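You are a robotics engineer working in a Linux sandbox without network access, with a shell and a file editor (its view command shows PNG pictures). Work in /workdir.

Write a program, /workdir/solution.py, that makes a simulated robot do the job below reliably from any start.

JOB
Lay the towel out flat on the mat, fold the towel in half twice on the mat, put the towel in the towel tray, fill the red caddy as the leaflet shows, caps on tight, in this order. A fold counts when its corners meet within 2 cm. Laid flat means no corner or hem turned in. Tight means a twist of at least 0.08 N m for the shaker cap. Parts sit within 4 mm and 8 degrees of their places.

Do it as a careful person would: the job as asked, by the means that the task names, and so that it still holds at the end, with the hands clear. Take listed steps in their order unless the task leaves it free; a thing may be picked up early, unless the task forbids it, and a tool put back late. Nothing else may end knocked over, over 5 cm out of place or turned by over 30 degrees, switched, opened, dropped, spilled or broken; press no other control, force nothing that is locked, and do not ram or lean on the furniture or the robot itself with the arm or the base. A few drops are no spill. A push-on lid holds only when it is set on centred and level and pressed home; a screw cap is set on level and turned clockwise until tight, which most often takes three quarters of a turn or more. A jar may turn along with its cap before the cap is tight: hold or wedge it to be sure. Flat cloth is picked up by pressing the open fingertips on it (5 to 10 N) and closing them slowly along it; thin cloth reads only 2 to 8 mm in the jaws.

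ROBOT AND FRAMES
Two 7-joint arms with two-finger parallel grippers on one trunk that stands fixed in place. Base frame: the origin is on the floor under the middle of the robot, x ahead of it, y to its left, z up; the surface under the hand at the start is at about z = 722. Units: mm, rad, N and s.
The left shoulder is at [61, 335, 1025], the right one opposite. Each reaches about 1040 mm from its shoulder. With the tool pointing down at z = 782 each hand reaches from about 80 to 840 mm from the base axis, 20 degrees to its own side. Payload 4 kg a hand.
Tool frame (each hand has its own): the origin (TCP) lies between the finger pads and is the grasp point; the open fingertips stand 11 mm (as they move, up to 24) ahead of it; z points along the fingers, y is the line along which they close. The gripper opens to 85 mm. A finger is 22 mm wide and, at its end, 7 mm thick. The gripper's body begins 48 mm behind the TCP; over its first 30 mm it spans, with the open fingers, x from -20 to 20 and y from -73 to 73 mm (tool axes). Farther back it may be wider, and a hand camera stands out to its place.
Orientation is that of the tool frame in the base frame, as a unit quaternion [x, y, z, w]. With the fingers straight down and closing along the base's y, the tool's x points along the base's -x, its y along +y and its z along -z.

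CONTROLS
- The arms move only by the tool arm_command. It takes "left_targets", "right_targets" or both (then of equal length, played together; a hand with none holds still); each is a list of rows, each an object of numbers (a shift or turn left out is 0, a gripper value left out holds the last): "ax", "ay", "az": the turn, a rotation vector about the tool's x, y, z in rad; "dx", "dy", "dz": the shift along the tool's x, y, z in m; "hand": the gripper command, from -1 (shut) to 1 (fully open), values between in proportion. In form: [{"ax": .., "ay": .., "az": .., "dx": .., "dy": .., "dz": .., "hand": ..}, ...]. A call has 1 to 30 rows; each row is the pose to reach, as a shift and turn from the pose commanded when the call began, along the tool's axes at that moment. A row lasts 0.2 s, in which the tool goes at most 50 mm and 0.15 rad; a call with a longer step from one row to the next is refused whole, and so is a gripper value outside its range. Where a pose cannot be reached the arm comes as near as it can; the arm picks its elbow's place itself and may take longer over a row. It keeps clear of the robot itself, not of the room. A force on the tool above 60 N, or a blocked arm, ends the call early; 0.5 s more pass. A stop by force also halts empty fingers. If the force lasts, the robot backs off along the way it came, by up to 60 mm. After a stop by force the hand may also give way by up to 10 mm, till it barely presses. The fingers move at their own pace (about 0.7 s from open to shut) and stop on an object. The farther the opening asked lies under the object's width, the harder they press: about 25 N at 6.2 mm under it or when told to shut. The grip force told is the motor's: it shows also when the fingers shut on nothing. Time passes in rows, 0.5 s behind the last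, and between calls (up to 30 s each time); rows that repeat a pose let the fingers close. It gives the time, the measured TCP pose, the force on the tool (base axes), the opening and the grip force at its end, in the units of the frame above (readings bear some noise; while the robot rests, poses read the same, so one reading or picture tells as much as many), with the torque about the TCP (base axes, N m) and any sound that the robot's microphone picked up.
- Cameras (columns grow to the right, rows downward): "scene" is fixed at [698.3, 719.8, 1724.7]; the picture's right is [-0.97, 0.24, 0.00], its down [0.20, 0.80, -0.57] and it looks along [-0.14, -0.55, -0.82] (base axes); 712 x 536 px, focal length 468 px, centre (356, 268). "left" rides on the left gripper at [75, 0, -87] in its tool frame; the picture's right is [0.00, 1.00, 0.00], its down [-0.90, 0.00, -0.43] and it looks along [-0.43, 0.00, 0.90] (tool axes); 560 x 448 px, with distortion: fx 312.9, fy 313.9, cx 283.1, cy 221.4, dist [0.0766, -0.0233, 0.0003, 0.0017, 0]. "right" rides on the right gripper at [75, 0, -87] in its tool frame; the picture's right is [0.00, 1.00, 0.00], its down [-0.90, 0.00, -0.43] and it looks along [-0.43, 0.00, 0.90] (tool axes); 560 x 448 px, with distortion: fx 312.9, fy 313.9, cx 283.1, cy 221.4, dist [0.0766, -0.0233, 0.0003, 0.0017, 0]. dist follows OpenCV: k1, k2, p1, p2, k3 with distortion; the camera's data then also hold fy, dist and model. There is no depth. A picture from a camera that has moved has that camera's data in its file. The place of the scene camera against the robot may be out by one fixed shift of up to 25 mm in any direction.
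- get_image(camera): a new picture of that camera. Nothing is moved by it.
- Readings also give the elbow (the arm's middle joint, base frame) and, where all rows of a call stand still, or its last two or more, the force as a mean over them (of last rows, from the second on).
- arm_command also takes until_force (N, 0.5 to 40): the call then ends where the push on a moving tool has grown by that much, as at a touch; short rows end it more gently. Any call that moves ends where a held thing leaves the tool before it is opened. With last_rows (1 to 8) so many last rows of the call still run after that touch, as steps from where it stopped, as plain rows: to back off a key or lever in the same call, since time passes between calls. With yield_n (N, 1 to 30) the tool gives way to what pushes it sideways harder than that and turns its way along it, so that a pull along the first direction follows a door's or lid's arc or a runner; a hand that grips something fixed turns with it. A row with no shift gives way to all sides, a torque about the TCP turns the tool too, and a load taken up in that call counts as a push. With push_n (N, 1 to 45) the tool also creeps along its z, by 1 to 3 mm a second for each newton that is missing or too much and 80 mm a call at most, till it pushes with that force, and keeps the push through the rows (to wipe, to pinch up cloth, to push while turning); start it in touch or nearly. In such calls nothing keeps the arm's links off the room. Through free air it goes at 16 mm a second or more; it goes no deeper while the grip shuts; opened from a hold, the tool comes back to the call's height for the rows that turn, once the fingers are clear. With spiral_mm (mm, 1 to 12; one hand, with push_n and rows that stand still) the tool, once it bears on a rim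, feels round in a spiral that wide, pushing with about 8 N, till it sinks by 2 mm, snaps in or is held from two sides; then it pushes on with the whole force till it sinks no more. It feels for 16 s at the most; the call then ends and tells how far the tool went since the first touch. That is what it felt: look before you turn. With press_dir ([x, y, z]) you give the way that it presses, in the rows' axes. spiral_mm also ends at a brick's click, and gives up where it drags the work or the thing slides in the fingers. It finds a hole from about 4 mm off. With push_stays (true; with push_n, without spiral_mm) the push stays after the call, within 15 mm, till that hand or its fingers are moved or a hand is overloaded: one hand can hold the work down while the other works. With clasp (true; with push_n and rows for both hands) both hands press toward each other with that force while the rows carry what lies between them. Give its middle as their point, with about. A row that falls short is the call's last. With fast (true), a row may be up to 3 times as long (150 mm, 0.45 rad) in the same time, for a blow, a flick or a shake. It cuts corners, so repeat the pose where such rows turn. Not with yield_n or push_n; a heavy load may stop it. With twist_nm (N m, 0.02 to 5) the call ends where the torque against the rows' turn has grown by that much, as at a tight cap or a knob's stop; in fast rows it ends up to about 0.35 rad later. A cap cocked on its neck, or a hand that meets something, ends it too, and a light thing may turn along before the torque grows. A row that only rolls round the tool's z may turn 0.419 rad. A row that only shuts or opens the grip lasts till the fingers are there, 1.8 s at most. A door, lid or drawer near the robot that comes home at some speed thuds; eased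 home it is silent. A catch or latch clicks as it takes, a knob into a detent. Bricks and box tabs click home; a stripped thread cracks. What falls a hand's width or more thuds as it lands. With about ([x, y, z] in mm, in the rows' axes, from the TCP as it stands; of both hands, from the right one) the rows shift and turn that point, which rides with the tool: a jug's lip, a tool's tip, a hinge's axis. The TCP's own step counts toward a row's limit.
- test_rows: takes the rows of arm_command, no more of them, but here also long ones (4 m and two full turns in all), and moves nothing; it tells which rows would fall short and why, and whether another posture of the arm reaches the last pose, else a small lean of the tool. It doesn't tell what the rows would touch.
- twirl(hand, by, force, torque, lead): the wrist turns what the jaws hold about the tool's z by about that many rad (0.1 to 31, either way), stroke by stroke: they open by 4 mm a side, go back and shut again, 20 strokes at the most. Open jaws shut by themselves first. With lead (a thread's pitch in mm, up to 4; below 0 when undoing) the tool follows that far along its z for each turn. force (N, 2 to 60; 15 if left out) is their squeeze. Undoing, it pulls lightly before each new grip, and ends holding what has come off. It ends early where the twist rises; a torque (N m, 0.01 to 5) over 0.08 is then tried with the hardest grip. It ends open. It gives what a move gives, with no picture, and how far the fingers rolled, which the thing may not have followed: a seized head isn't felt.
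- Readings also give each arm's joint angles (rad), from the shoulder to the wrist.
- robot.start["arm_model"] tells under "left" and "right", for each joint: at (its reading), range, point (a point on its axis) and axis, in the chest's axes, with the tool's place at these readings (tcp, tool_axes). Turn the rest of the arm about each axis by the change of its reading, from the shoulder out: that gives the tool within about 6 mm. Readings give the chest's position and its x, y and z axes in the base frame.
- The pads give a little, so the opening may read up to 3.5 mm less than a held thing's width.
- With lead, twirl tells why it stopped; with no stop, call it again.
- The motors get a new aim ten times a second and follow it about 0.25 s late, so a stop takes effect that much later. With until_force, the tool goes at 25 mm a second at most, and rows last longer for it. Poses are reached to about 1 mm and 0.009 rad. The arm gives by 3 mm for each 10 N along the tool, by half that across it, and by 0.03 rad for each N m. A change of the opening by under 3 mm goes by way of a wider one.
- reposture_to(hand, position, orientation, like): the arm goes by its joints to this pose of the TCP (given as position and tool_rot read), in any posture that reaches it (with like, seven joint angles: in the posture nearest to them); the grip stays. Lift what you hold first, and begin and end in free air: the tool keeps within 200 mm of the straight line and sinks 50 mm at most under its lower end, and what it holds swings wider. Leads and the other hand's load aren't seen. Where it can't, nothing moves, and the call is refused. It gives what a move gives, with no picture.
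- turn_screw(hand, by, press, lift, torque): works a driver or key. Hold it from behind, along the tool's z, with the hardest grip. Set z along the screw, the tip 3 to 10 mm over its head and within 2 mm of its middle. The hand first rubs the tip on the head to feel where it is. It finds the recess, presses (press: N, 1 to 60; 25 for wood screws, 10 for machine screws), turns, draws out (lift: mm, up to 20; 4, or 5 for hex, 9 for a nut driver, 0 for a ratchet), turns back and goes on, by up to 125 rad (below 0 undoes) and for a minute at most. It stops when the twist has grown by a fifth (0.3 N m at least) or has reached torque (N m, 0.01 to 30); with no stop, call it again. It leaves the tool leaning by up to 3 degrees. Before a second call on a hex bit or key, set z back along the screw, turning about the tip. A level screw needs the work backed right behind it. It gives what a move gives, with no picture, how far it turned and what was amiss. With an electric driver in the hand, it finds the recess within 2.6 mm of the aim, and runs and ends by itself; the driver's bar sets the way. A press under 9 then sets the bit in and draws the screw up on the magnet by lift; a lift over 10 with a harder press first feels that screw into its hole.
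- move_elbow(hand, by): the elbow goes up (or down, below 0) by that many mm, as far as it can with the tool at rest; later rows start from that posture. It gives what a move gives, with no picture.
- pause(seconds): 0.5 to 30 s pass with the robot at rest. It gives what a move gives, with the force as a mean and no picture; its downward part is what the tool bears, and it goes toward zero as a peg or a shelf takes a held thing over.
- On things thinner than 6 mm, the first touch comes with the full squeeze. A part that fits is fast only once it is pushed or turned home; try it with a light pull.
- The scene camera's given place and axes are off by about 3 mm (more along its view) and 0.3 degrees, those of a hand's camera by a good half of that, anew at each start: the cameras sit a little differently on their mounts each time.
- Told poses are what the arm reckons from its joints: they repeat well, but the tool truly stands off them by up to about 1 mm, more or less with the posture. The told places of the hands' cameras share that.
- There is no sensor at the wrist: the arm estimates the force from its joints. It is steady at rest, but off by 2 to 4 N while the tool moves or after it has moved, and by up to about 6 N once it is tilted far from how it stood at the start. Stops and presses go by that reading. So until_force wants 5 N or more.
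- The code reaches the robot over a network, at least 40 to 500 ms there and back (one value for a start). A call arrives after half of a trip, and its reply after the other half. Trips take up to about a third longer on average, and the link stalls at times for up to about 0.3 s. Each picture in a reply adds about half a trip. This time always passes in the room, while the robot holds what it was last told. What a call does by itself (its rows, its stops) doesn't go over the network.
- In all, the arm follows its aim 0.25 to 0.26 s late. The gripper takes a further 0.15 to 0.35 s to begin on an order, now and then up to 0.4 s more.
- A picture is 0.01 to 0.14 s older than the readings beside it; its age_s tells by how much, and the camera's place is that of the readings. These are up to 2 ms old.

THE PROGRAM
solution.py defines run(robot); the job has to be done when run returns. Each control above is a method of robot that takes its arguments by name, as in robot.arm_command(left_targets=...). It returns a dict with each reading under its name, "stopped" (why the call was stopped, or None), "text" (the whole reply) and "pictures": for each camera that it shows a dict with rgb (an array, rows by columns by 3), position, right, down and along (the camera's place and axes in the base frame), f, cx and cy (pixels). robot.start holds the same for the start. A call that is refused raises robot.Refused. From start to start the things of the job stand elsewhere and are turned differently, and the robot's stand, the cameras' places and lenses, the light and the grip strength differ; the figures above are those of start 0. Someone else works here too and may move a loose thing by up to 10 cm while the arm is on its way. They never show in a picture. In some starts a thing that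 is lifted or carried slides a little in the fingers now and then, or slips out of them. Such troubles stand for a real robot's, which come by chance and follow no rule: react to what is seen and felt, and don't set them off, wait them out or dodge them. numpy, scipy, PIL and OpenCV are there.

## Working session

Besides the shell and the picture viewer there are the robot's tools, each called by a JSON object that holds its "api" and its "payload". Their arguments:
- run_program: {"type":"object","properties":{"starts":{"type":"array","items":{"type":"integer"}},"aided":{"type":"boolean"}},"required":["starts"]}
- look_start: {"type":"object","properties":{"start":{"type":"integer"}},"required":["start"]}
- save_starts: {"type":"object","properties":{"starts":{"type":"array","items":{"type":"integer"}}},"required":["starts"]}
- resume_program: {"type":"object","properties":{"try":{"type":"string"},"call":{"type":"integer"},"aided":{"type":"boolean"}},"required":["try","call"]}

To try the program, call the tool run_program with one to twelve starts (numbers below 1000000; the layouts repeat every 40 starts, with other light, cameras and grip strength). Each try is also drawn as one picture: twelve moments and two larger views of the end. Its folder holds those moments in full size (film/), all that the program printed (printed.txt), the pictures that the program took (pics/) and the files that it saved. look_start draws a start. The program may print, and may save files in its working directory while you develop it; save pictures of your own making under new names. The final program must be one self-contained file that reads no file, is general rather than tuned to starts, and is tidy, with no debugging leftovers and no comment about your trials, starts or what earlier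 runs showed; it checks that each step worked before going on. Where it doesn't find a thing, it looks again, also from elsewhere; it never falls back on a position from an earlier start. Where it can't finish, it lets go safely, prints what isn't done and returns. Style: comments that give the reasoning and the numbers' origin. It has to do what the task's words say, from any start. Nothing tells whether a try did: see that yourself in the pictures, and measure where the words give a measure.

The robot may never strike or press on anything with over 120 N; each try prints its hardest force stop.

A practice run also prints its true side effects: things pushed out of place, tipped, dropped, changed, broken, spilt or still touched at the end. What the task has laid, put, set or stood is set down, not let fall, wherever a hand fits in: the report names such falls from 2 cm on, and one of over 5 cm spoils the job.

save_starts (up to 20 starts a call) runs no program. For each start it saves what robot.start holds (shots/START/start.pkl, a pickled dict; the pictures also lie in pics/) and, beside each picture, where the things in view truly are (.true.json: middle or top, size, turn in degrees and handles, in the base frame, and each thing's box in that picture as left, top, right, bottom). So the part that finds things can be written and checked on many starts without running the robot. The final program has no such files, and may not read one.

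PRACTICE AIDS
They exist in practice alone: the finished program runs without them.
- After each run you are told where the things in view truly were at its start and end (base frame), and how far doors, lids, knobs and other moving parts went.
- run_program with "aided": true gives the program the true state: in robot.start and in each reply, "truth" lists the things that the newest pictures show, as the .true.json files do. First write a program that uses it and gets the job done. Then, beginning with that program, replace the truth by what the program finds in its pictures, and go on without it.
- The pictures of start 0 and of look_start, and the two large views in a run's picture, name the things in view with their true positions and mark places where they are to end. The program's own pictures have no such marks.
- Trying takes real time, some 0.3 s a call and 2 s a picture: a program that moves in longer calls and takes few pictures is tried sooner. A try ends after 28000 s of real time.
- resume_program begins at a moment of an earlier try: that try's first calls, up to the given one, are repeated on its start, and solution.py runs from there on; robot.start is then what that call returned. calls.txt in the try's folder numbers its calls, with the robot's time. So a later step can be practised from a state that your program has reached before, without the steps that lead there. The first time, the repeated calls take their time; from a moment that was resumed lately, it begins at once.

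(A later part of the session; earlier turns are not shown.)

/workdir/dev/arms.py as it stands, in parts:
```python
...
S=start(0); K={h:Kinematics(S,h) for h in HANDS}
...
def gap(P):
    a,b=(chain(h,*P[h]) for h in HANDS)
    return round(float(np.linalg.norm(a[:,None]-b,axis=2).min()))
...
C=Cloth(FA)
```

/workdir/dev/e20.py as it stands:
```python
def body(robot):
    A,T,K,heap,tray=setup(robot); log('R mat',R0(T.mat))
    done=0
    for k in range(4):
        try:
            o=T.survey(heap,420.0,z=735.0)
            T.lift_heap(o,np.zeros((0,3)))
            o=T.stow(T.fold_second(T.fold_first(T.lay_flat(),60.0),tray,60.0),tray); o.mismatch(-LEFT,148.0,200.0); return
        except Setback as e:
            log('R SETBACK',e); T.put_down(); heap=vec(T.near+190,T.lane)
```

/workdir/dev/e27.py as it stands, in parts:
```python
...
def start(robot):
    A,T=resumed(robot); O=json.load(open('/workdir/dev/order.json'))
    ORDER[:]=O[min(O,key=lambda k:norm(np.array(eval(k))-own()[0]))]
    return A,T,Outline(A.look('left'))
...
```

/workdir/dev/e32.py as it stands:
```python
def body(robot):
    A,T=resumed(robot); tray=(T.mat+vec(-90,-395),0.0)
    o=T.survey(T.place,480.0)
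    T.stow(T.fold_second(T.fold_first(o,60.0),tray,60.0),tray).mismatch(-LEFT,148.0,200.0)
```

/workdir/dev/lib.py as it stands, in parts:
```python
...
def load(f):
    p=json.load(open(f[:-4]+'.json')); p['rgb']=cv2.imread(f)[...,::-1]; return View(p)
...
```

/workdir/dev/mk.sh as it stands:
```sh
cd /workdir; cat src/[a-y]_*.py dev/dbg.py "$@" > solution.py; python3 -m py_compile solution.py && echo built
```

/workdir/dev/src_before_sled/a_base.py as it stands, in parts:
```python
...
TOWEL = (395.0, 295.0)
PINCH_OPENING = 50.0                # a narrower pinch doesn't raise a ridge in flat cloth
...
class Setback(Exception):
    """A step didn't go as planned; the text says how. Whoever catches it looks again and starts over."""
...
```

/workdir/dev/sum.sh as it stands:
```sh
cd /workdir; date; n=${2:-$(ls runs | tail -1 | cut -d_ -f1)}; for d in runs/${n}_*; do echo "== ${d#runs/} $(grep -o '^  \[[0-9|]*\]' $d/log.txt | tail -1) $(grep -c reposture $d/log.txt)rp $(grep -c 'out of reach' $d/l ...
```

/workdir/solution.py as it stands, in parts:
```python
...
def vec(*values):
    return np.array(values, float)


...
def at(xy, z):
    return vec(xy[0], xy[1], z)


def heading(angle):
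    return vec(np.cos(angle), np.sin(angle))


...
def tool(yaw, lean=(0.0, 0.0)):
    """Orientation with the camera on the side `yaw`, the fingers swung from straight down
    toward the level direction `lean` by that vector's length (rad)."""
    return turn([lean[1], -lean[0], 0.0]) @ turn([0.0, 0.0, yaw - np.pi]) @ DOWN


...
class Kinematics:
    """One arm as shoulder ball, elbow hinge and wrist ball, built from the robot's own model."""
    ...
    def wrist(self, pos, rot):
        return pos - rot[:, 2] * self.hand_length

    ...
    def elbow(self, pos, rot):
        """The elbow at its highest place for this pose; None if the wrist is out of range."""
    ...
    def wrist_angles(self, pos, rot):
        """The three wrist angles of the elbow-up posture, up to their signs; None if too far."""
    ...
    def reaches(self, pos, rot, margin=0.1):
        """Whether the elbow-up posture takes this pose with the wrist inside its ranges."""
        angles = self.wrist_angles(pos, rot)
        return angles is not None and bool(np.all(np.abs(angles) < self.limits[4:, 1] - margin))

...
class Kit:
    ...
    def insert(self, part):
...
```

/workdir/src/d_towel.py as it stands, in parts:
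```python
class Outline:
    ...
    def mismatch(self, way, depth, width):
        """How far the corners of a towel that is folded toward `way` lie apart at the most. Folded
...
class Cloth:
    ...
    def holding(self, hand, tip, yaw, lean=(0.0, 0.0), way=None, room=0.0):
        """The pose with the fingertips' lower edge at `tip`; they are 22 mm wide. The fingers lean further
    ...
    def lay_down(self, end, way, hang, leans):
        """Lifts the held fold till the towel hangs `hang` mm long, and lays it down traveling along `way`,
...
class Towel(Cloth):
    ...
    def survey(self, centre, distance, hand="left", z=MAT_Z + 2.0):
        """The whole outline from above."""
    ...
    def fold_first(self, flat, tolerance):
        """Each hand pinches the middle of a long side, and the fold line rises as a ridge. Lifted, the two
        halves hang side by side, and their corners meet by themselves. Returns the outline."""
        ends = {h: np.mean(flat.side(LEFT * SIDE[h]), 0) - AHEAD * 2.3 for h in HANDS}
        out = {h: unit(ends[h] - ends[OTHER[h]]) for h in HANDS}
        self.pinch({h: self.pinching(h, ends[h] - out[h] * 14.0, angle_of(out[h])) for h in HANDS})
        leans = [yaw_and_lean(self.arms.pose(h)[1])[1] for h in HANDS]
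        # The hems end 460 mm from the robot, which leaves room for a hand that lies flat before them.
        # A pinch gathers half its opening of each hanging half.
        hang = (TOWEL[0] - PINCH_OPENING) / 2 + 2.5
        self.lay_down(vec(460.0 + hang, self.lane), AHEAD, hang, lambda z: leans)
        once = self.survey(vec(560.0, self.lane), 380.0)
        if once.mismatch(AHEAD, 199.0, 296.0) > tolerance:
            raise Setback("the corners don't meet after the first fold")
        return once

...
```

```bash
cd /workdir; cat dev/arms.py dev/t5.py; python3 - <<'E'
import pickle,sys
sys.path.insert(0,'/workdir')
import solution as S, numpy as np
st=pickle.load(open('/workdir/shots/0/start.pkl','rb'))
k=S.Kinematics(st,'left'); print(k.limits[4:])
for mat in ((500,5),(500,55),(600,105)):
  lane=mat[1]-260+147.5+20
  for a in (-0.2,-0.3):
    u=S.heading(a); r=S.tool(a,u*1.0); p=S.at(S.vec(560,lane+10)-u*78,725+11*.84)-r[:,2]*24
    print(mat,a,k.wrist(p,r).round(),k.elbow(p,r).round(),k.wrist_angles(p,r).round(2),k.reaches(p,r))
  for x in (412,480):
   for z,l in ((145,(.6,-.3)),(10,(.6,0)),(10,(.6,-.2)),(10,(.45,0))):
    r=S.tool(0,l); p=S.vec(x,mat[1]-140,722+z)-r[:,2]*24
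    print('   ',x,z,l,k.wrist(p,r).round(),k.wrist_angles(p,r).round(2),k.reaches(p,r))
E
```

```text
from lib import *
S=start(0); K={h:Kinematics(S,h) for h in HANDS}
def chain(h,pos,rot):
    k=K[h]; e=k.elbow(pos,rot); w=k.wrist(pos,rot)
    if e is None: return None
    t=np.linspace(0,1,25)[:,None]
    return np.vstack([a+(b-a)*t for a,b in ((k.shoulder,e),(e,w),(w,pos-rot[:,2]*130))])
def gap(P):
    a,b=(chain(h,*P[h]) for h in HANDS)
    return round(float(np.linalg.norm(a[:,None]-b,axis=2).min()))
class FA: kin=K
C=Cloth(FA)
from arms import *
for lean_l,lean_r in (((0.3,0),(0.3,0)),((0.3,-0.4),(0,0)),((0.3,-0.7),(0,0)),((0.3,-0.7),(-0.15,0.2)),((0.5,-0.7),(0,0)),((0.3,-1.0),(0,0)),((0.6,-0.4),(0,0)),((0.8,0),(0,0))):
  out=[]
  for near,cy in ((317,5),(345,5),(395,5),(395,105)):
    g=[]
    for y,z in ((-220,25),(-220,140),(-80,190),(-80,330),(110,300),(-10,180),(-100,55)):
      try: g.append(gap({h:C.holding(h,vec(near+197-SIDE[h]*135,cy+y,722+z),-np.pi/2,vec(*l)) for h,l in zip(HANDS,(lean_l,lean_r))}))
      except Setback: g.append(-1)
    out.append(g)
  print(lean_l,lean_r,np.min(out,0))
[[-3.05433  3.05433]
 [-2.04204  2.04204]
 [-3.05433  3.05433]]
(500, 5) -0.2 [209.  -6. 914.] [ 207.   -3. 1229.] [ 2.17  0.99 -3.13] False
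(500, 5) -0.3 [217.  28. 914.] [ 228.    7. 1228.] [2.37 1.06 3.08] False
    412 145 (0.6, -0.3) [ 227.  -42. 1128.] [ 1.36  0.42 -2.39] True
    412 10 (0.6, 0) [ 224. -135. 1007.] [ 1.11  0.64 -2.19] True
    412 10 (0.6, -0.2) [ 225.  -73. 1001.] [ 1.7   0.47 -2.8 ] True
    412 10 (0.45, 0) [ 267. -135. 1032.] [ 0.8   0.59 -1.83] True
    480 145 (0.6, -0.3) [ 295.  -42. 1128.] [ 1.28  0.35 -2.18] True
    480 10 (0.6, 0) [ 292. -135. 1007.] [ 1.09  0.61 -2.04] True
    480 10 (0.6, -0.2) [ 293.  -73. 1001.] [ 1.68  0.41 -2.64] True
    480 10 (0.45, 0) [ 335. -135. 1032.] [ 0.73  0.6  -1.64] True
(500, 55) -0.2 [209.  44. 914.] [ 228.    5. 1226.] [2.3  1.09 3.02] False
(500, 55) -0.3 [217.  78. 914.] [ 255.   17. 1220.] [2.49 1.18 2.98] False
    412 145 (0.6, -0.3) [ 227.    8. 1128.] [ 1.59  0.38 -2.59] True
    412 10 (0.6, 0) [ 224.  -85. 1007.] [ 1.3   0.58 -2.38] True
    412 10 (0.6, -0.2) [ 225.  -23. 1001.] [ 1.98  0.49 -3.06] False
    412 10 (0.45, 0) [ 267.  -85. 1032.] [ 0.95  0.5  -1.96] True
    480 145 (0.6, -0.3) [ 295.    8. 1128.] [ 1.54  0.3  -2.4 ] True
    480 10 (0.6, 0) [ 292.  -85. 1007.] [ 1.28  0.54 -2.22] True
    480 10 (0.6, -0.2) [ 293.  -23. 1001.] [ 1.99  0.42 -2.92] True
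    480 10 (0.45, 0) [ 335.  -85. 1032.] [ 0.87  0.5  -1.75] True
(600, 105) -0.2 [209.  94. 914.] [ 257.   15. 1215.] [2.42 1.22 2.91] True
(600, 105) -0.3 [217. 128. 914.] [ 291.   32. 1204.] [2.61 1.33 2.91] True
    412 145 (0.6, -0.3) [ 227.   58. 1128.] [ 1.86  0.36 -2.81] True
    412 10 (0.6, 0) [ 224.  -35. 1007.] [ 1.52  0.54 -2.59] True
    412 10 (0.6, -0.2) [ 225.   27. 1001.] [2.23 0.54 3.  ] False
    412 10 (0.45, 0) [ 267.  -35. 1032.] [ 1.17  0.43 -2.15] True
    480 145 (0.6, -0.3) [ 295.   58. 1128.] [ 1.87  0.26 -2.67] True
    480 10 (0.6, 0) [ 292.  -35. 1007.] [ 1.51  0.5  -2.42] True
    480 10 (0.6, -0.2) [ 293.   27. 1001.] [2.28 0.46 3.12] False
    480 10 (0.45, 0) [ 335.  -35. 1032.] [ 1.05  0.42 -1.89] True
```

```bash
cd /workdir; python3 - <<'E'
s=open('src/d_towel.py').read()
a=s.index('        # The hems end 460 mm'); b=s.index("            raise Setback(\"the corners don't meet after the first fold")
s=s[:a]+'''        # For the next fold the left hand lies flat before the hems, its wrist 280 mm from them. That
        # wrist needs to be 200 mm ahead of the trunk's axis and 95 mm to its right, so the towel is laid askew.
        way = heading(max((self.lane + 95.0) / 355.0, 0.0))
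        middle = vec(560.0, self.lane + 25.0 * way[1])
        hang = (TOWEL[0] - PINCH_OPENING) / 2 + 2.5     # a pinch gathers half its opening of each half
        self.lay_down(middle + way * (hang - 100.0), way, hang, lambda z: leans)
        once = self.survey(middle, 380.0)
        if once.mismatch(way, 199.0, 296.0) > tolerance:
'''+s[b:]
s=s.replace("its wrist 280 mm from them. That","its wrist 355 mm from the towel's middle. That")
s=s.replace("max((self.lane + 95.0) / 355.0, 0.0)","max((self.lane + 95.0) / 330.0, 0.0)")
open('src/d_towel.py','w').write(s)
E
bash dev/mk.sh dev/tdbg.py dev/e32.py
python3 - <<'E'
import pickle,sys
sys.path.insert(0,'/workdir'); sys.path.insert(0,'/workdir/dev')
from arms import *
k=K['left']
for mat in ((500,5),(500,55),(600,105)):
    lane=mat[1]-260+147.5+20
    for da in (-0.06,0,0.06):
      a=max((lane+95)/330,0); mid=vec(560,lane+25*np.sin(a)); a+=da
      u=heading(a); r=tool(a,u*1.0); p=at(mid-u*78,725+11*.84)-r[:,2]*24
      print(mat,round(a,2),k.wrist(p,r).round(),k.elbow(p,r).round(),k.wrist_angles(p,r).round(2),k.reaches(p,r),gap({'left':(p,r),'right':C.holding('right',at(mid+u*74,725),a,-u*0.22)}))
E
grep -n "survey\|pic" runs/062_start0/log.txt | tail -8 | cut -c1-100
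```

```text
built
(500, 5) -0.04 [202. -74. 914.] [ 182.  -16. 1223.] [ 1.81  0.94 -2.92] True 228
(500, 5) 0.02 [201. -95. 914.] [ 177.  -20. 1219.] [ 1.69  0.95 -2.84] True 213
(500, 5) 0.08 [ 203. -117.  914.] [ 174.  -24. 1213.] [ 1.58  0.96 -2.77] True 198
(500, 55) 0.11 [204. -74. 914.] [ 183.  -16. 1223.] [ 1.66  0.97 -2.91] True 200
(500, 55) 0.17 [207. -95. 914.] [ 181.  -19. 1218.] [ 1.55  0.98 -2.83] True 184
(500, 55) 0.23 [ 211. -116.  914.] [ 180.  -22. 1213.] [ 1.45  1.01 -2.76] True 167
(600, 105) 0.27 [214. -74. 914.] [ 191.  -13. 1222.] [ 1.53  0.99 -2.89] True 175
(600, 105) 0.33 [220. -94. 914.] [ 191.  -16. 1217.] [ 1.43  1.02 -2.82] True 159
(600, 105) 0.39 [ 228. -114.  914.] [ 192.  -18. 1212.] [ 1.34  1.04 -2.76] True 143
54:  pic 3 left T [[788,66,725],[790,-218,726],[397,-227,723],[419,44,723]] 0.97 737.0
74:  pic 4 left T [[771,87,727],[791,-201,727],[396,-226,723],[381,63,723]] 0.99 729.0
92:  pic 5 left T [[465,60,723],[463,-233,723],[459,-235,724],[462,57,723]] 0.52 737.0
94:  pic 6 left T [[465,60,723],[463,-233,723],[459,-235,724],[462,57,723]] 0.52 737.0
96:  pic 7 left T [[465,60,723],[463,-233,723],[459,-235,724],[462,57,723]] 0.52 737.0
116:  pic 8 left T [[526,-34,723],[548,-62,723],[473,-21,723],[460,-21,723]] 0.27 756.0
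135:  pic 9 right T [[561,-278,766],[574,-285,759],[469,-322,725],[463,-335,725]] 0.28 766.0
137:  pic 10 right T [[561,-278,766],[574,-285,759],[469,-322,725],[463,-335,725]] 0.28 766.0
```

{"api": "resume_program", "payload": {"try": "062_start0", "call": 136, "aided": true}}

```text
start 0: the program ran to its end; ended at 452 s after 57 calls; force stops 0; side effects: none; picture: runs/072_start0/film.png
truly, at the start (base frame, mm): towel middle [850.0, 152.0, 740.0], its own corners [[795.0, 213.0, 723.0], [898.0, 227.0, 723.0], [889.0, 139.0, 754.0], [771.0, 48.0, 723.0]], 30% lying open; mat top [650.0, 5.0, 722.0], turned -90.0 degrees; tray top [560.0, -390.0, 724.0], turned -90.0 degrees; spill kit caddy middle [448.0, 384.0, 736.0], turned -92.0 degrees; absorber bottle middle [869.0, 449.0, 757.0], turned 42.0 degrees; eyewash bottle middle [611.0, 376.0, 757.0], turned 120.0 degrees; bag roll middle [719.0, 213.0, 757.0], turned 67.0 degrees; test strip tube middle [697.0, 548.0, 750.0], turned -3.0 degrees; hazard tape middle [697.0, 366.0, 729.0], turned 6.0 degrees; glove pack middle [549.0, 237.0, 752.0], turned -119.0 degrees; shaker cap middle [634.0, 449.0, 727.0], turned -110.0 degrees; dust cap middle [640.0, 544.0, 730.0], turned 150.0 degrees
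truly, at the end (base frame, mm): towel middle [563.0, -404.0, 728.0], its own corners [[468.0, -330.0, 727.0], [480.0, -325.0, 727.0], [473.0, -342.0, 725.0], [466.0, -337.0, 727.0]], 27% lying open; mat top [650.0, 5.0, 722.0], turned -90.0 degrees; tray top [560.0, -390.0, 724.0], turned -90.0 degrees; spill kit caddy middle [448.0, 384.0, 736.0], turned -92.0 degrees; absorber bottle middle [869.0, 449.0, 757.0], turned 42.0 degrees; eyewash bottle middle [611.0, 376.0, 757.0], turned 120.0 degrees; bag roll middle [719.0, 213.0, 757.0], turned 67.0 degrees; test strip tube middle [697.0, 548.0, 750.0], turned -3.0 degrees; hazard tape middle [697.0, 366.0, 729.0], turned 6.0 degrees; glove pack middle [549.0, 237.0, 752.0], turned -119.0 degrees; shaker cap middle [634.0, 449.0, 727.0], turned -110.0 degrees; dust cap middle [640.0, 544.0, 730.0], turned 150.0 degrees; towel tray middle [560.0, -390.0, 735.0], turned -90.0 degrees; lockout padlock middle [490.0, -743.0, 755.0], turned -8.0 degrees; pocket lamp middle [573.0, -758.0, 753.0], turned -90.0 degrees; leaflet middle [899.0, -415.0, 804.0], turned -90.0 degrees
```

```bash
cd /workdir; bash dev/sum.sh '^R|out of reach'
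```

```text
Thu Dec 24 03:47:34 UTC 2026
== 072_start0   [452|556] 0rp 0oor
R flat [393,390,291,289] [3,5] 0.946 0.99 7 err [4,1,7,2]
R seen 380 [197,198,292,298] pairs [4,2] [5,2]
R mis 2 [199,296]
R w left 7.6
R w right 4.0
R seen 330 [215,199,148,153] 20 [[4,-10],[10,7],[-6,4],[-8,-1]] dz 0 top 27
R mis 15 [148,200]
R seen 330 [213,197,151,162] 18 [[1,-8],[8,8],[-4,4],[-6,-4]] dz 2 top 21
R mis 26 [148,200]
```

```bash
cd /workdir; bash dev/mk.sh dev/tdbg.py dev/e20.py
```

```text
built
```

{"api": "run_program", "payload": {"starts": [14,32,13,38,17,30,31,9,19,22,28,11], "aided": true}}

```text
start 14: the program ran to its end; ended at 578 s after 276 calls; force stops 0; side effects: none; picture: runs/073_start14/film.png
truly, at the start (base frame, mm): towel middle [747.0, 207.0, 740.0], its own corners [[707.0, 252.0, 723.0], [811.0, 253.0, 731.0], [778.0, 194.0, 752.0], [642.0, 101.0, 723.0]], 27% lying open; mat top [600.0, 105.0, 722.0], turned -90.0 degrees; tray top [510.0, -290.0, 724.0], turned -90.0 degrees; spill kit caddy middle [508.0, 307.0, 738.0], turned -141.0 degrees; absorber bottle middle [627.0, 465.0, 757.0], turned 61.0 degrees; eyewash bottle middle [379.0, 590.0, 757.0], turned -78.0 degrees; bag roll middle [663.0, 271.0, 757.0], turned 88.0 degrees; test strip tube middle [369.0, 405.0, 750.0], turned 119.0 degrees; hazard tape middle [855.0, 511.0, 729.0], turned 47.0 degrees; glove pack middle [807.0, 383.0, 751.0], turned 74.0 degrees; shaker cap middle [686.0, 383.0, 727.0], turned -13.0 degrees; dust cap middle [678.0, 568.0, 730.0], turned 23.0 degrees
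truly, at the end (base frame, mm): towel middle [517.0, -300.0, 731.0], its own corners [[437.0, -211.0, 725.0], [445.0, -211.0, 727.0], [434.0, -217.0, 726.0], [400.0, -273.0, 725.0]], 28% lying open; mat top [600.0, 105.0, 722.0], turned -90.0 degrees; tray top [510.0, -290.0, 724.0], turned -90.0 degrees; spill kit caddy middle [508.0, 307.0, 738.0], turned -141.0 degrees; absorber bottle middle [627.0, 465.0, 757.0], turned 61.0 degrees; eyewash bottle middle [379.0, 590.0, 757.0], turned -78.0 degrees; bag roll middle [663.0, 271.0, 757.0], turned 88.0 degrees; test strip tube middle [369.0, 405.0, 750.0], turned 119.0 degrees; hazard tape middle [855.0, 511.0, 729.0], turned 47.0 degrees; glove pack middle [807.0, 383.0, 751.0], turned 74.0 degrees; shaker cap middle [686.0, 383.0, 727.0], turned -13.0 degrees; dust cap middle [678.0, 568.0, 730.0], turned 23.0 degrees; towel tray middle [510.0, -290.0, 735.0], turned -90.0 degrees; lockout padlock middle [440.0, -643.0, 755.0], turned -8.0 degrees; leaflet middle [819.0, -328.0, 804.0], turned -90.0 degrees

start 32: the program ran to its end; ended at 1031 s after 456 calls; force stops 0; side effects: none; picture: runs/073_start32/film.png
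truly, at the start (base frame, mm): towel middle [856.0, 262.0, 741.0], its own corners [[813.0, 313.0, 723.0], [918.0, 324.0, 723.0], [889.0, 218.0, 759.0], [730.0, 187.0, 723.0]], 29% lying open; mat top [650.0, 105.0, 722.0], turned -90.0 degrees; tray top [560.0, -290.0, 724.0], turned -90.0 degrees; spill kit caddy middle [458.0, 593.0, 736.0], turned -79.0 degrees; absorber bottle middle [689.0, 655.0, 757.0], turned 165.0 degrees; eyewash bottle middle [644.0, 386.0, 757.0], turned 165.0 degrees; bag roll middle [672.0, 552.0, 755.0], turned -104.0 degrees; test strip tube middle [492.0, 385.0, 750.0], turned 87.0 degrees; hazard tape middle [779.0, 336.0, 731.0], turned -10.0 degrees; glove pack middle [429.0, 436.0, 750.0], turned -140.0 degrees; shaker cap middle [546.0, 347.0, 729.0], turned 37.0 degrees; dust cap middle [678.0, 440.0, 730.0], turned -178.0 degrees
truly, at the end (base frame, mm): towel middle [551.0, -299.0, 729.0], its own corners [[455.0, -237.0, 725.0], [452.0, -235.0, 729.0], [453.0, -235.0, 735.0], [453.0, -250.0, 725.0]], 25% lying open; mat top [650.0, 105.0, 722.0], turned -90.0 degrees; tray top [560.0, -290.0, 724.0], turned -90.0 degrees; spill kit caddy middle [458.0, 593.0, 736.0], turned -79.0 degrees; absorber bottle middle [689.0, 655.0, 757.0], turned 165.0 degrees; eyewash bottle middle [644.0, 386.0, 757.0], turned 165.0 degrees; bag roll middle [672.0, 552.0, 755.0], turned -104.0 degrees; test strip tube middle [492.0, 385.0, 750.0], turned 87.0 degrees; hazard tape middle [779.0, 336.0, 731.0], turned -10.0 degrees; glove pack middle [429.0, 436.0, 750.0], turned -140.0 degrees; shaker cap middle [546.0, 347.0, 729.0], turned 37.0 degrees; dust cap middle [678.0, 440.0, 730.0], turned -178.0 degrees; towel tray middle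 [560.0, -290.0, 735.0], turned -90.0 degrees; lockout padlock middle [490.0, -643.0, 755.0], turned -8.0 degrees; pocket lamp middle [573.0, -658.0, 753.0], turned -90.0 degrees; leaflet middle [899.0, -315.0, 804.0], turned -90.0 degrees

start 13: the program ran to its end; ended at 199 s after 110 calls; force stops 0; side effects: sk cloth is still touched; picture: runs/073_start13/film.png
truly, at the start (base frame, mm): towel middle [655.0, 200.0, 741.0], its own corners [[585.0, 239.0, 723.0], [691.0, 276.0, 726.0], [715.0, 212.0, 743.0], [595.0, 60.0, 723.0]], 29% lying open; mat top [500.0, 5.0, 722.0], turned -90.0 degrees; tray top [410.0, -390.0, 724.0], turned -90.0 degrees; spill kit caddy middle [309.0, 363.0, 736.0], turned -87.0 degrees; absorber bottle middle [727.0, 312.0, 757.0], turned 139.0 degrees; eyewash bottle middle [643.0, 549.0, 757.0], turned 50.0 degrees; bag roll middle [485.0, 322.0, 755.0], turned -156.0 degrees; test strip tube middle [615.0, 465.0, 750.0], turned 8.0 degrees; hazard tape middle [621.0, 346.0, 729.0], turned 171.0 degrees; glove pack middle [443.0, 182.0, 752.0], turned 169.0 degrees; shaker cap middle [498.0, 487.0, 727.0], turned -117.0 degrees; dust cap middle [470.0, 404.0, 730.0], turned -107.0 degrees
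truly, at the end (base frame, mm): towel middle [414.0, 298.0, 903.0], its own corners [[445.0, 343.0, 1073.0], [411.0, 331.0, 928.0], [329.0, 258.0, 723.0], [454.0, 313.0, 727.0]], 10% lying open; mat top [500.0, 5.0, 722.0], turned -90.0 degrees; tray top [410.0, -390.0, 724.0], turned -90.0 degrees; spill kit caddy middle [309.0, 363.0, 736.0], turned -87.0 degrees; absorber bottle middle [727.0, 312.0, 757.0], turned 139.0 degrees; eyewash bottle middle [643.0, 549.0, 757.0], turned 50.0 degrees; bag roll middle [485.0, 322.0, 755.0], turned -156.0 degrees; test strip tube middle [615.0, 465.0, 750.0], turned 8.0 degrees; hazard tape middle [621.0, 346.0, 729.0], turned 171.0 degrees; glove pack middle [450.0, 176.0, 752.0], turned 153.0 degrees; shaker cap middle [498.0, 487.0, 727.0], turned -117.0 degrees; dust cap middle [470.0, 404.0, 730.0], turned -107.0 degrees; towel tray middle [410.0, -390.0, 735.0], turned -90.0 degrees; pocket lamp middle [423.0, -758.0, 753.0], turned -90.0 degrees; leaflet middle [746.0, -420.0, 804.0], turned -91.0 degrees; lockout padlock middle [340.0, -743.0, 755.0], turned -8.0 degrees

start 38: the program ran to its end; ended at 612 s after 291 calls; force stops 0; side effects: none; picture: runs/073_start38/film.png
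truly, at the start (base frame, mm): towel middle [602.0, 159.0, 742.0], its own corners [[563.0, 228.0, 723.0], [658.0, 180.0, 726.0], [621.0, 131.0, 770.0], [498.0, 75.0, 723.0]], 26% lying open; mat top [500.0, 55.0, 722.0], turned -90.0 degrees; tray top [410.0, -340.0, 724.0], turned -90.0 degrees; spill kit caddy middle [295.0, 437.0, 736.0], turned -94.0 degrees; absorber bottle middle [570.0, 285.0, 759.0], turned -120.0 degrees; eyewash bottle middle [567.0, 357.0, 757.0], turned 134.0 degrees; bag roll middle [409.0, 531.0, 755.0], turned -57.0 degrees; test strip tube middle [507.0, 196.0, 752.0], turned 102.0 degrees; hazard tape middle [451.0, 439.0, 729.0], turned -106.0 degrees; glove pack middle [625.0, 548.0, 750.0], turned -176.0 degrees; shaker cap middle [557.0, 426.0, 727.0], turned 66.0 degrees; dust cap middle [693.0, 333.0, 730.0], turned 176.0 degrees; towel tray middle [410.0, -340.0, 735.0], turned -90.0 degrees
truly, at the end (base frame, mm): towel middle [431.0, -349.0, 731.0], its own corners [[349.0, -274.0, 725.0], [352.0, -268.0, 725.0], [328.0, -272.0, 725.0], [336.0, -303.0, 725.0]], 26% lying open; mat top [500.0, 55.0, 722.0], turned -90.0 degrees; tray top [410.0, -340.0, 724.0], turned -90.0 degrees; spill kit caddy middle [295.0, 437.0, 736.0], turned -94.0 degrees; absorber bottle middle [570.0, 285.0, 759.0], turned -120.0 degrees; eyewash bottle middle [567.0, 357.0, 757.0], turned 134.0 degrees; bag roll middle [409.0, 531.0, 755.0], turned -57.0 degrees; test strip tube middle [507.0, 196.0, 752.0], turned 102.0 degrees; hazard tape middle [451.0, 439.0, 729.0], turned -106.0 degrees; glove pack middle [625.0, 548.0, 750.0], turned -176.0 degrees; dust cap middle [693.0, 333.0, 730.0], turned 176.0 degrees; towel tray middle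 [410.0, -340.0, 735.0], turned -90.0 degrees; leaflet middle [764.0, -371.0, 804.0], turned -92.0 degrees

start 17: the program ran to its end; ended at 482 s after 231 calls; force stops 0; side effects: none; picture: runs/073_start17/film.png
truly, at the start (base frame, mm): towel middle [766.0, 77.0, 739.0], its own corners [[720.0, 124.0, 723.0], [823.0, 138.0, 723.0], [808.0, 70.0, 757.0], [687.0, -33.0, 723.0]], 30% lying open; mat top [550.0, 5.0, 722.0], turned -90.0 degrees; tray top [460.0, -390.0, 724.0], turned -90.0 degrees; spill kit caddy middle [353.0, 397.0, 736.0], turned -87.0 degrees; absorber bottle middle [494.0, 145.0, 759.0], turned 104.0 degrees; eyewash bottle middle [595.0, 297.0, 757.0], turned 157.0 degrees; bag roll middle [678.0, 280.0, 755.0], turned 10.0 degrees; test strip tube middle [780.0, 281.0, 750.0], turned -99.0 degrees; hazard tape middle [563.0, 429.0, 729.0], turned 29.0 degrees; glove pack middle [561.0, 556.0, 750.0], turned 14.0 degrees; shaker cap middle [446.0, 227.0, 729.0], turned 34.0 degrees; dust cap middle [456.0, 505.0, 730.0], turned -10.0 degrees
truly, at the end (base frame, mm): towel middle [456.0, -398.0, 728.0], its own corners [[363.0, -323.0, 728.0], [364.0, -324.0, 726.0], [358.0, -336.0, 725.0], [361.0, -333.0, 729.0]], 26% lying open; mat top [550.0, 5.0, 722.0], turned -90.0 degrees; tray top [460.0, -390.0, 724.0], turned -90.0 degrees; spill kit caddy middle [353.0, 397.0, 736.0], turned -87.0 degrees; absorber bottle middle [494.0, 145.0, 759.0], turned 104.0 degrees; eyewash bottle middle [595.0, 297.0, 757.0], turned 157.0 degrees; bag roll middle [678.0, 280.0, 755.0], turned 10.0 degrees; test strip tube middle [780.0, 281.0, 750.0], turned -99.0 degrees; hazard tape middle [563.0, 429.0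, 729.0], turned 29.0 degrees; glove pack middle [561.0, 556.0, 750.0], turned 14.0 degrees; shaker cap middle [446.0, 227.0, 729.0], turned 34.0 degrees; dust cap middle [456.0, 505.0, 730.0], turned -10.0 degrees; towel tray middle [460.0, -390.0, 735.0], turned -90.0 degrees; lockout padlock middle [390.0, -743.0, 755.0], turned -8.0 degrees; pocket lamp middle [473.0, -758.0, 753.0], turned -90.0 degrees; leaflet middle [799.0, -415.0, 804.0], turned -90.0 degrees

start 30: the program ran to its end; ended at 395 s after 159 calls; force stops 0; side effects: none; picture: runs/073_start30/film.png
truly, at the start (base frame, mm): towel middle [751.0, 167.0, 741.0], its own corners [[702.0, 232.0, 723.0], [813.0, 223.0, 723.0], [786.0, 137.0, 753.0], [613.0, 77.0, 723.0]], 31% lying open; mat top [600.0, 55.0, 722.0], turned -90.0 degrees; tray top [510.0, -340.0, 724.0], turned -90.0 degrees; spill kit caddy middle [428.0, 457.0, 736.0], turned -102.0 degrees; absorber bottle middle [817.0, 404.0, 757.0], turned -77.0 degrees; eyewash bottle middle [714.0, 555.0, 757.0], turned 75.0 degrees; bag roll middle [583.0, 391.0, 755.0], turned -41.0 degrees; test strip tube middle [463.0, 239.0, 752.0], turned -103.0 degrees; hazard tape middle [570.0, 585.0, 729.0], turned -23.0 degrees; glove pack middle [579.0, 462.0, 750.0], turned -42.0 degrees; shaker cap middle [644.0, 209.0, 729.0], turned -122.0 degrees; dust cap middle [696.0, 340.0, 730.0], turned 82.0 degrees; towel tray middle [510.0, -340.0, 735.0], turned -90.0 degrees
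truly, at the end (base frame, mm): towel middle [518.0, -339.0, 728.0], its own corners [[417.0, -266.0, 725.0], [430.0, -271.0, 725.0], [443.0, -253.0, 725.0], [431.0, -255.0, 725.0]], 28% lying open; mat top [600.0, 55.0, 722.0], turned -90.0 degrees; tray top [510.0, -340.0, 724.0], turned -90.0 degrees; spill kit caddy middle [428.0, 457.0, 736.0], turned -102.0 degrees; absorber bottle middle [817.0, 404.0, 757.0], turned -77.0 degrees; eyewash bottle middle [714.0, 555.0, 757.0], turned 75.0 degrees; bag roll middle [583.0, 391.0, 755.0], turned -41.0 degrees; test strip tube middle [463.0, 239.0, 752.0], turned -103.0 degrees; hazard tape middle [570.0, 585.0, 729.0], turned -23.0 degrees; glove pack middle [579.0, 462.0, 750.0], turned -42.0 degrees; shaker cap middle [644.0, 209.0, 729.0], turned -122.0 degrees; dust cap middle [696.0, 340.0, 730.0], turned 82.0 degrees; towel tray middle [510.0, -340.0, 735.0], turned -90.0 degrees

start 31: the program ran to its end; ended at 552 s after 267 calls; force stops 0; side effects: none; picture: runs/073_start31/film.png
truly, at the start (base frame, mm): towel middle [798.0, 166.0, 738.0], its own corners [[749.0, 197.0, 723.0], [848.0, 224.0, 723.0], [837.0, 137.0, 769.0], [732.0, 42.0, 723.0]], 31% lying open; mat top [650.0, 55.0, 722.0], turned -90.0 degrees; tray top [560.0, -340.0, 724.0], turned -90.0 degrees; spill kit caddy middle [456.0, 463.0, 736.0], turned -88.0 degrees; absorber bottle middle [631.0, 338.0, 757.0], turned 89.0 degrees; eyewash bottle middle [610.0, 452.0, 757.0], turned -57.0 degrees; bag roll middle [761.0, 352.0, 755.0], turned 123.0 degrees; test strip tube middle [464.0, 612.0, 750.0], turned 105.0 degrees; hazard tape middle [609.0, 619.0, 729.0], turned -105.0 degrees; glove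 pack middle [665.0, 535.0, 750.0], turned -70.0 degrees; shaker cap middle [649.0, 242.0, 729.0], turned 24.0 degrees; dust cap middle [790.0, 491.0, 730.0], turned -160.0 degrees
truly, at the end (base frame, mm): towel middle [641.0, -24.0, 727.0], its own corners [[439.0, 106.0, 723.0], [484.0, -184.0, 723.0], [764.0, -99.0, 735.0], [781.0, 46.0, 728.0]], 75% lying open; mat top [650.0, 55.0, 722.0], turned -90.0 degrees; tray top [560.0, -340.0, 724.0], turned -90.0 degrees; spill kit caddy middle [456.0, 463.0, 736.0], turned -88.0 degrees; absorber bottle middle [631.0, 338.0, 757.0], turned 89.0 degrees; eyewash bottle middle [610.0, 452.0, 757.0], turned -57.0 degrees; bag roll middle [761.0, 352.0, 755.0], turned 123.0 degrees; test strip tube middle [464.0, 612.0, 750.0], turned 105.0 degrees; hazard tape middle [609.0, 619.0, 729.0], turned -105.0 degrees; glove pack middle [665.0, 535.0, 750.0], turned -70.0 degrees; shaker cap middle [649.0, 242.0, 729.0], turned 24.0 degrees; dust cap middle [790.0, 491.0, 730.0], turned -160.0 degrees; towel tray middle [560.0, -340.0, 735.0], turned -90.0 degrees; lockout padlock middle [490.0, -693.0, 755.0], turned -8.0 degrees

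start 9: the program ran to its end; ended at 713 s after 366 calls; force stops 0; side effects: none; picture: runs/073_start9/film.png
truly, at the start (base frame, mm): towel middle [795.0, 88.0, 738.0], its own corners [[741.0, 143.0, 723.0], [854.0, 135.0, 723.0], [776.0, 54.0, 757.0], [726.0, -39.0, 724.0]], 32% lying open; mat top [600.0, 5.0, 722.0], turned -90.0 degrees; tray top [510.0, -390.0, 724.0], turned -90.0 degrees; spill kit caddy middle [429.0, 288.0, 738.0], turned 70.0 degrees; absorber bottle middle [685.0, 152.0, 759.0], turned 39.0 degrees; eyewash bottle middle [682.0, 503.0, 757.0], turned -111.0 degrees; bag roll middle [609.0, 433.0, 755.0], turned -133.0 degrees; test strip tube middle [833.0, 354.0, 750.0], turned -23.0 degrees; hazard tape middle [651.0, 319.0, 729.0], turned 47.0 degrees; glove pack middle [457.0, 444.0, 750.0], turned -152.0 degrees; shaker cap middle [416.0, 532.0, 727.0], turned 32.0 degrees; dust cap middle [695.0, 565.0, 730.0], turned -99.0 degrees
truly, at the end (base frame, mm): towel middle [596.0, -101.0, 730.0], its own corners [[582.0, -144.0, 723.0], [415.0, -40.0, 723.0], [750.0, 43.0, 726.0], [739.0, -156.0, 765.0]], 57% lying open; mat top [600.0, 5.0, 722.0], turned -90.0 degrees; tray top [510.0, -390.0, 724.0], turned -90.0 degrees; spill kit caddy middle [429.0, 288.0, 738.0], turned 70.0 degrees; absorber bottle middle [685.0, 152.0, 759.0], turned 39.0 degrees; eyewash bottle middle [682.0, 503.0, 757.0], turned -111.0 degrees; bag roll middle [609.0, 433.0, 755.0], turned -133.0 degrees; test strip tube middle [833.0, 354.0, 750.0], turned -23.0 degrees; hazard tape middle [651.0, 319.0, 729.0], turned 47.0 degrees; glove pack middle [457.0, 444.0, 750.0], turned -152.0 degrees; shaker cap middle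 [416.0, 532.0, 727.0], turned 32.0 degrees; dust cap middle [695.0, 565.0, 730.0], turned -99.0 degrees; towel tray middle [510.0, -390.0, 735.0], turned -90.0 degrees; lockout padlock middle [440.0, -743.0, 755.0], turned -8.0 degrees

start 19: the program ran to its end; ended at 448 s after 181 calls; force stops 0; side effects: none; picture: runs/073_start19/film.png
truly, at the start (base frame, mm): towel middle [748.0, 194.0, 741.0], its own corners [[695.0, 247.0, 723.0], [807.0, 249.0, 725.0], [781.0, 190.0, 775.0], [693.0, 81.0, 723.0]], 26% lying open; mat top [600.0, 5.0, 722.0], turned -90.0 degrees; tray top [510.0, -390.0, 724.0], turned -90.0 degrees; spill kit caddy middle [390.0, 429.0, 736.0], turned -78.0 degrees; absorber bottle middle [525.0, 147.0, 759.0], turned -119.0 degrees; eyewash bottle middle [734.0, 520.0, 757.0], turned -161.0 degrees; bag roll middle [570.0, 427.0, 755.0], turned -54.0 degrees; test strip tube middle [554.0, 275.0, 750.0], turned 107.0 degrees; hazard tape middle [585.0, 529.0, 729.0], turned 16.0 degrees; glove pack middle [698.0, 402.0, 750.0], turned 103.0 degrees; shaker cap middle [649.0, 309.0, 727.0], turned 28.0 degrees; dust cap middle [586.0, 333.0, 730.0], turned -97.0 degrees; towel tray middle [510.0, -390.0, 735.0], turned -90.0 degrees
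truly, at the end (base frame, mm): towel middle [504.0, -396.0, 728.0], its own corners [[411.0, -329.0, 730.0], [405.0, -330.0, 728.0], [399.0, -342.0, 725.0], [412.0, -331.0, 732.0]], 26% lying open; mat top [600.0, 5.0, 722.0], turned -90.0 degrees; tray top [510.0, -390.0, 724.0], turned -90.0 degrees; spill kit caddy middle [390.0, 429.0, 736.0], turned -78.0 degrees; absorber bottle middle [525.0, 147.0, 759.0], turned -119.0 degrees; eyewash bottle middle [734.0, 520.0, 757.0], turned -161.0 degrees; bag roll middle [570.0, 427.0, 755.0], turned -54.0 degrees; test strip tube middle [554.0, 275.0, 750.0], turned 107.0 degrees; hazard tape middle [585.0, 529.0, 729.0], turned 16.0 degrees; glove pack middle [698.0, 402.0, 750.0], turned 103.0 degrees; shaker cap middle [649.0, 309.0, 727.0], turned 28.0 degrees; dust cap middle [586.0, 333.0, 730.0], turned -97.0 degrees; towel tray middle [510.0, -390.0, 735.0], turned -90.0 degrees; leaflet middle [833.0, -420.0, 804.0], turned -89.0 degrees

start 22: the program ran to its end; ended at 321 s after 153 calls; force stops 0; side effects: none; picture: runs/073_start22/film.png
truly, at the start (base frame, mm): towel middle [749.0, 107.0, 741.0], its own corners [[709.0, 191.0, 723.0], [830.0, 141.0, 724.0], [740.0, 65.0, 767.0], [626.0, 31.0, 723.0]], 29% lying open; mat top [600.0, 5.0, 722.0], turned -90.0 degrees; tray top [510.0, -390.0, 724.0], turned -90.0 degrees; spill kit caddy middle [474.0, 373.0, 736.0], turned 88.0 degrees; absorber bottle middle [490.0, 556.0, 757.0], turned -46.0 degrees; eyewash bottle middle [630.0, 315.0, 757.0], turned 9.0 degrees; bag roll middle [573.0, 197.0, 757.0], turned -63.0 degrees; test strip tube middle [734.0, 356.0, 750.0], turned 166.0 degrees; hazard tape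 middle [620.0, 511.0, 729.0], turned -103.0 degrees; glove pack middle [653.0, 191.0, 752.0], turned -137.0 degrees; shaker cap middle [628.0, 418.0, 727.0], turned -159.0 degrees; dust cap middle [799.0, 290.0, 730.0], turned -38.0 degrees; towel tray middle [510.0, -390.0, 735.0], turned -90.0 degrees
truly, at the end (base frame, mm): towel middle [512.0, -386.0, 728.0], its own corners [[432.0, -318.0, 731.0], [407.0, -322.0, 727.0], [435.0, -292.0, 750.0], [437.0, -308.0, 732.0]], 30% lying open; mat top [600.0, 5.0, 722.0], turned -90.0 degrees; tray top [510.0, -393.0, 724.0], turned -91.0 degrees; spill kit caddy middle [474.0, 373.0, 736.0], turned 88.0 degrees; absorber bottle middle [490.0, 556.0, 757.0], turned -46.0 degrees; eyewash bottle middle [630.0, 315.0, 757.0], turned 9.0 degrees; bag roll middle [573.0, 197.0, 757.0], turned -63.0 degrees; test strip tube middle [734.0, 356.0, 750.0], turned 166.0 degrees; hazard tape middle [620.0, 511.0, 729.0], turned -103.0 degrees; glove pack middle [653.0, 191.0, 752.0], turned -137.0 degrees; shaker cap middle [628.0, 418.0, 727.0], turned -159.0 degrees; dust cap middle [799.0, 290.0, 730.0], turned -38.0 degrees; towel tray middle [510.0, -393.0, 735.0], turned -91.0 degrees; leaflet middle [818.0, -419.0, 804.0], turned -90.0 degrees

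start 28: the program ran to its end; ended at 487 s after 207 calls; force stops 0; side effects: none; picture: runs/073_start28/film.png
truly, at the start (base frame, mm): towel middle [770.0, 186.0, 741.0], its own corners [[678.0, 230.0, 723.0], [786.0, 234.0, 730.0], [804.0, 209.0, 759.0], [736.0, 85.0, 723.0]], 23% lying open; mat top [600.0, 5.0, 722.0], turned -90.0 degrees; tray top [510.0, -390.0, 724.0], turned -90.0 degrees; spill kit caddy middle [449.0, 493.0, 736.0], turned 83.0 degrees; absorber bottle middle [855.0, 334.0, 757.0], turned -9.0 degrees; eyewash bottle middle [658.0, 412.0, 757.0], turned -21.0 degrees; bag roll middle [517.0, 362.0, 755.0], turned -110.0 degrees; test strip tube middle [433.0, 166.0, 752.0], turned 99.0 degrees; hazard tape middle [439.0, 331.0, 729.0], turned 132.0 degrees; glove pack middle [575.0, 164.0, 752.0], turned 162.0 degrees; shaker cap middle [759.0, 571.0, 727.0], turned 147.0 degrees; dust cap middle [675.0, 320.0, 730.0], turned -72.0 degrees; towel tray middle [510.0, -390.0, 735.0], turned -90.0 degrees
truly, at the end (base frame, mm): towel middle [510.0, -386.0, 729.0], its own corners [[411.0, -330.0, 725.0], [415.0, -324.0, 740.0], [413.0, -308.0, 725.0], [422.0, -313.0, 725.0]], 26% lying open; mat top [600.0, 5.0, 722.0], turned -90.0 degrees; tray top [510.0, -390.0, 724.0], turned -90.0 degrees; spill kit caddy middle [449.0, 493.0, 736.0], turned 83.0 degrees; absorber bottle middle [855.0, 334.0, 757.0], turned -9.0 degrees; eyewash bottle middle [658.0, 412.0, 757.0], turned -21.0 degrees; bag roll middle [517.0, 362.0, 755.0], turned -110.0 degrees; test strip tube middle [433.0, 166.0, 752.0], turned 99.0 degrees; hazard tape middle [439.0, 331.0, 729.0], turned 132.0 degrees; glove pack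 middle [575.0, 164.0, 752.0], turned 162.0 degrees; shaker cap middle [759.0, 571.0, 727.0], turned 147.0 degrees; dust cap middle [675.0, 320.0, 730.0], turned -72.0 degrees; towel tray middle [510.0, -390.0, 735.0], turned -90.0 degrees; lockout padlock middle [440.0, -743.0, 755.0], turned -8.0 degrees; pocket lamp middle [523.0, -758.0, 753.0], turned -90.0 degrees; leaflet middle [849.0, -415.0, 804.0], turned -90.0 degrees

start 11: the program ran to its end; ended at 354 s after 144 calls; force stops 0; side effects: none; picture: runs/073_start11/film.png
truly, at the start (base frame, mm): towel middle [863.0, 188.0, 739.0], its own corners [[804.0, 228.0, 723.0], [902.0, 251.0, 723.0], [947.0, 176.0, 742.0], [773.0, 44.0, 723.0]], 32% lying open; mat top [650.0, 5.0, 722.0], turned -90.0 degrees; tray top [560.0, -390.0, 724.0], turned -90.0 degrees; spill kit caddy middle [519.0, 466.0, 736.0], turned 103.0 degrees; absorber bottle middle [742.0, 518.0, 757.0], turned -65.0 degrees; eyewash bottle middle [848.0, 284.0, 757.0], turned -98.0 degrees; bag roll middle [770.0, 390.0, 755.0], turned -46.0 degrees; test strip tube middle [666.0, 463.0, 750.0], turned 137.0 degrees; hazard tape middle [600.0, 139.0, 731.0], turned -51.0 degrees; glove pack middle [704.0, 329.0, 750.0], turned -14.0 degrees; shaker cap middle [668.0, 522.0, 727.0], turned -147.0 degrees; dust cap middle [436.0, 205.0, 732.0], turned -81.0 degrees
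truly, at the end (base frame, mm): towel middle [558.0, -405.0, 729.0], its own corners [[465.0, -330.0, 727.0], [455.0, -363.0, 727.0], [459.0, -342.0, 725.0], [465.0, -331.0, 725.0]], 26% lying open; mat top [650.0, 5.0, 722.0], turned -90.0 degrees; tray top [560.0, -390.0, 724.0], turned -90.0 degrees; spill kit caddy middle [519.0, 466.0, 736.0], turned 103.0 degrees; absorber bottle middle [742.0, 518.0, 757.0], turned -65.0 degrees; eyewash bottle middle [848.0, 284.0, 757.0], turned -98.0 degrees; bag roll middle [770.0, 390.0, 755.0], turned -46.0 degrees; test strip tube middle [666.0, 463.0, 750.0], turned 137.0 degrees; hazard tape middle [600.0, 139.0, 731.0], turned -51.0 degrees; glove pack middle [704.0, 329.0, 750.0], turned -14.0 degrees; shaker cap middle [668.0, 522.0, 727.0], turned -147.0 degrees; dust cap middle [436.0, 205.0, 732.0], turned -81.0 degrees; towel tray middle [560.0, -390.0, 735.0], turned -90.0 degrees; leaflet middle [902.0, -416.0, 804.0], turned -89.0 degrees
```

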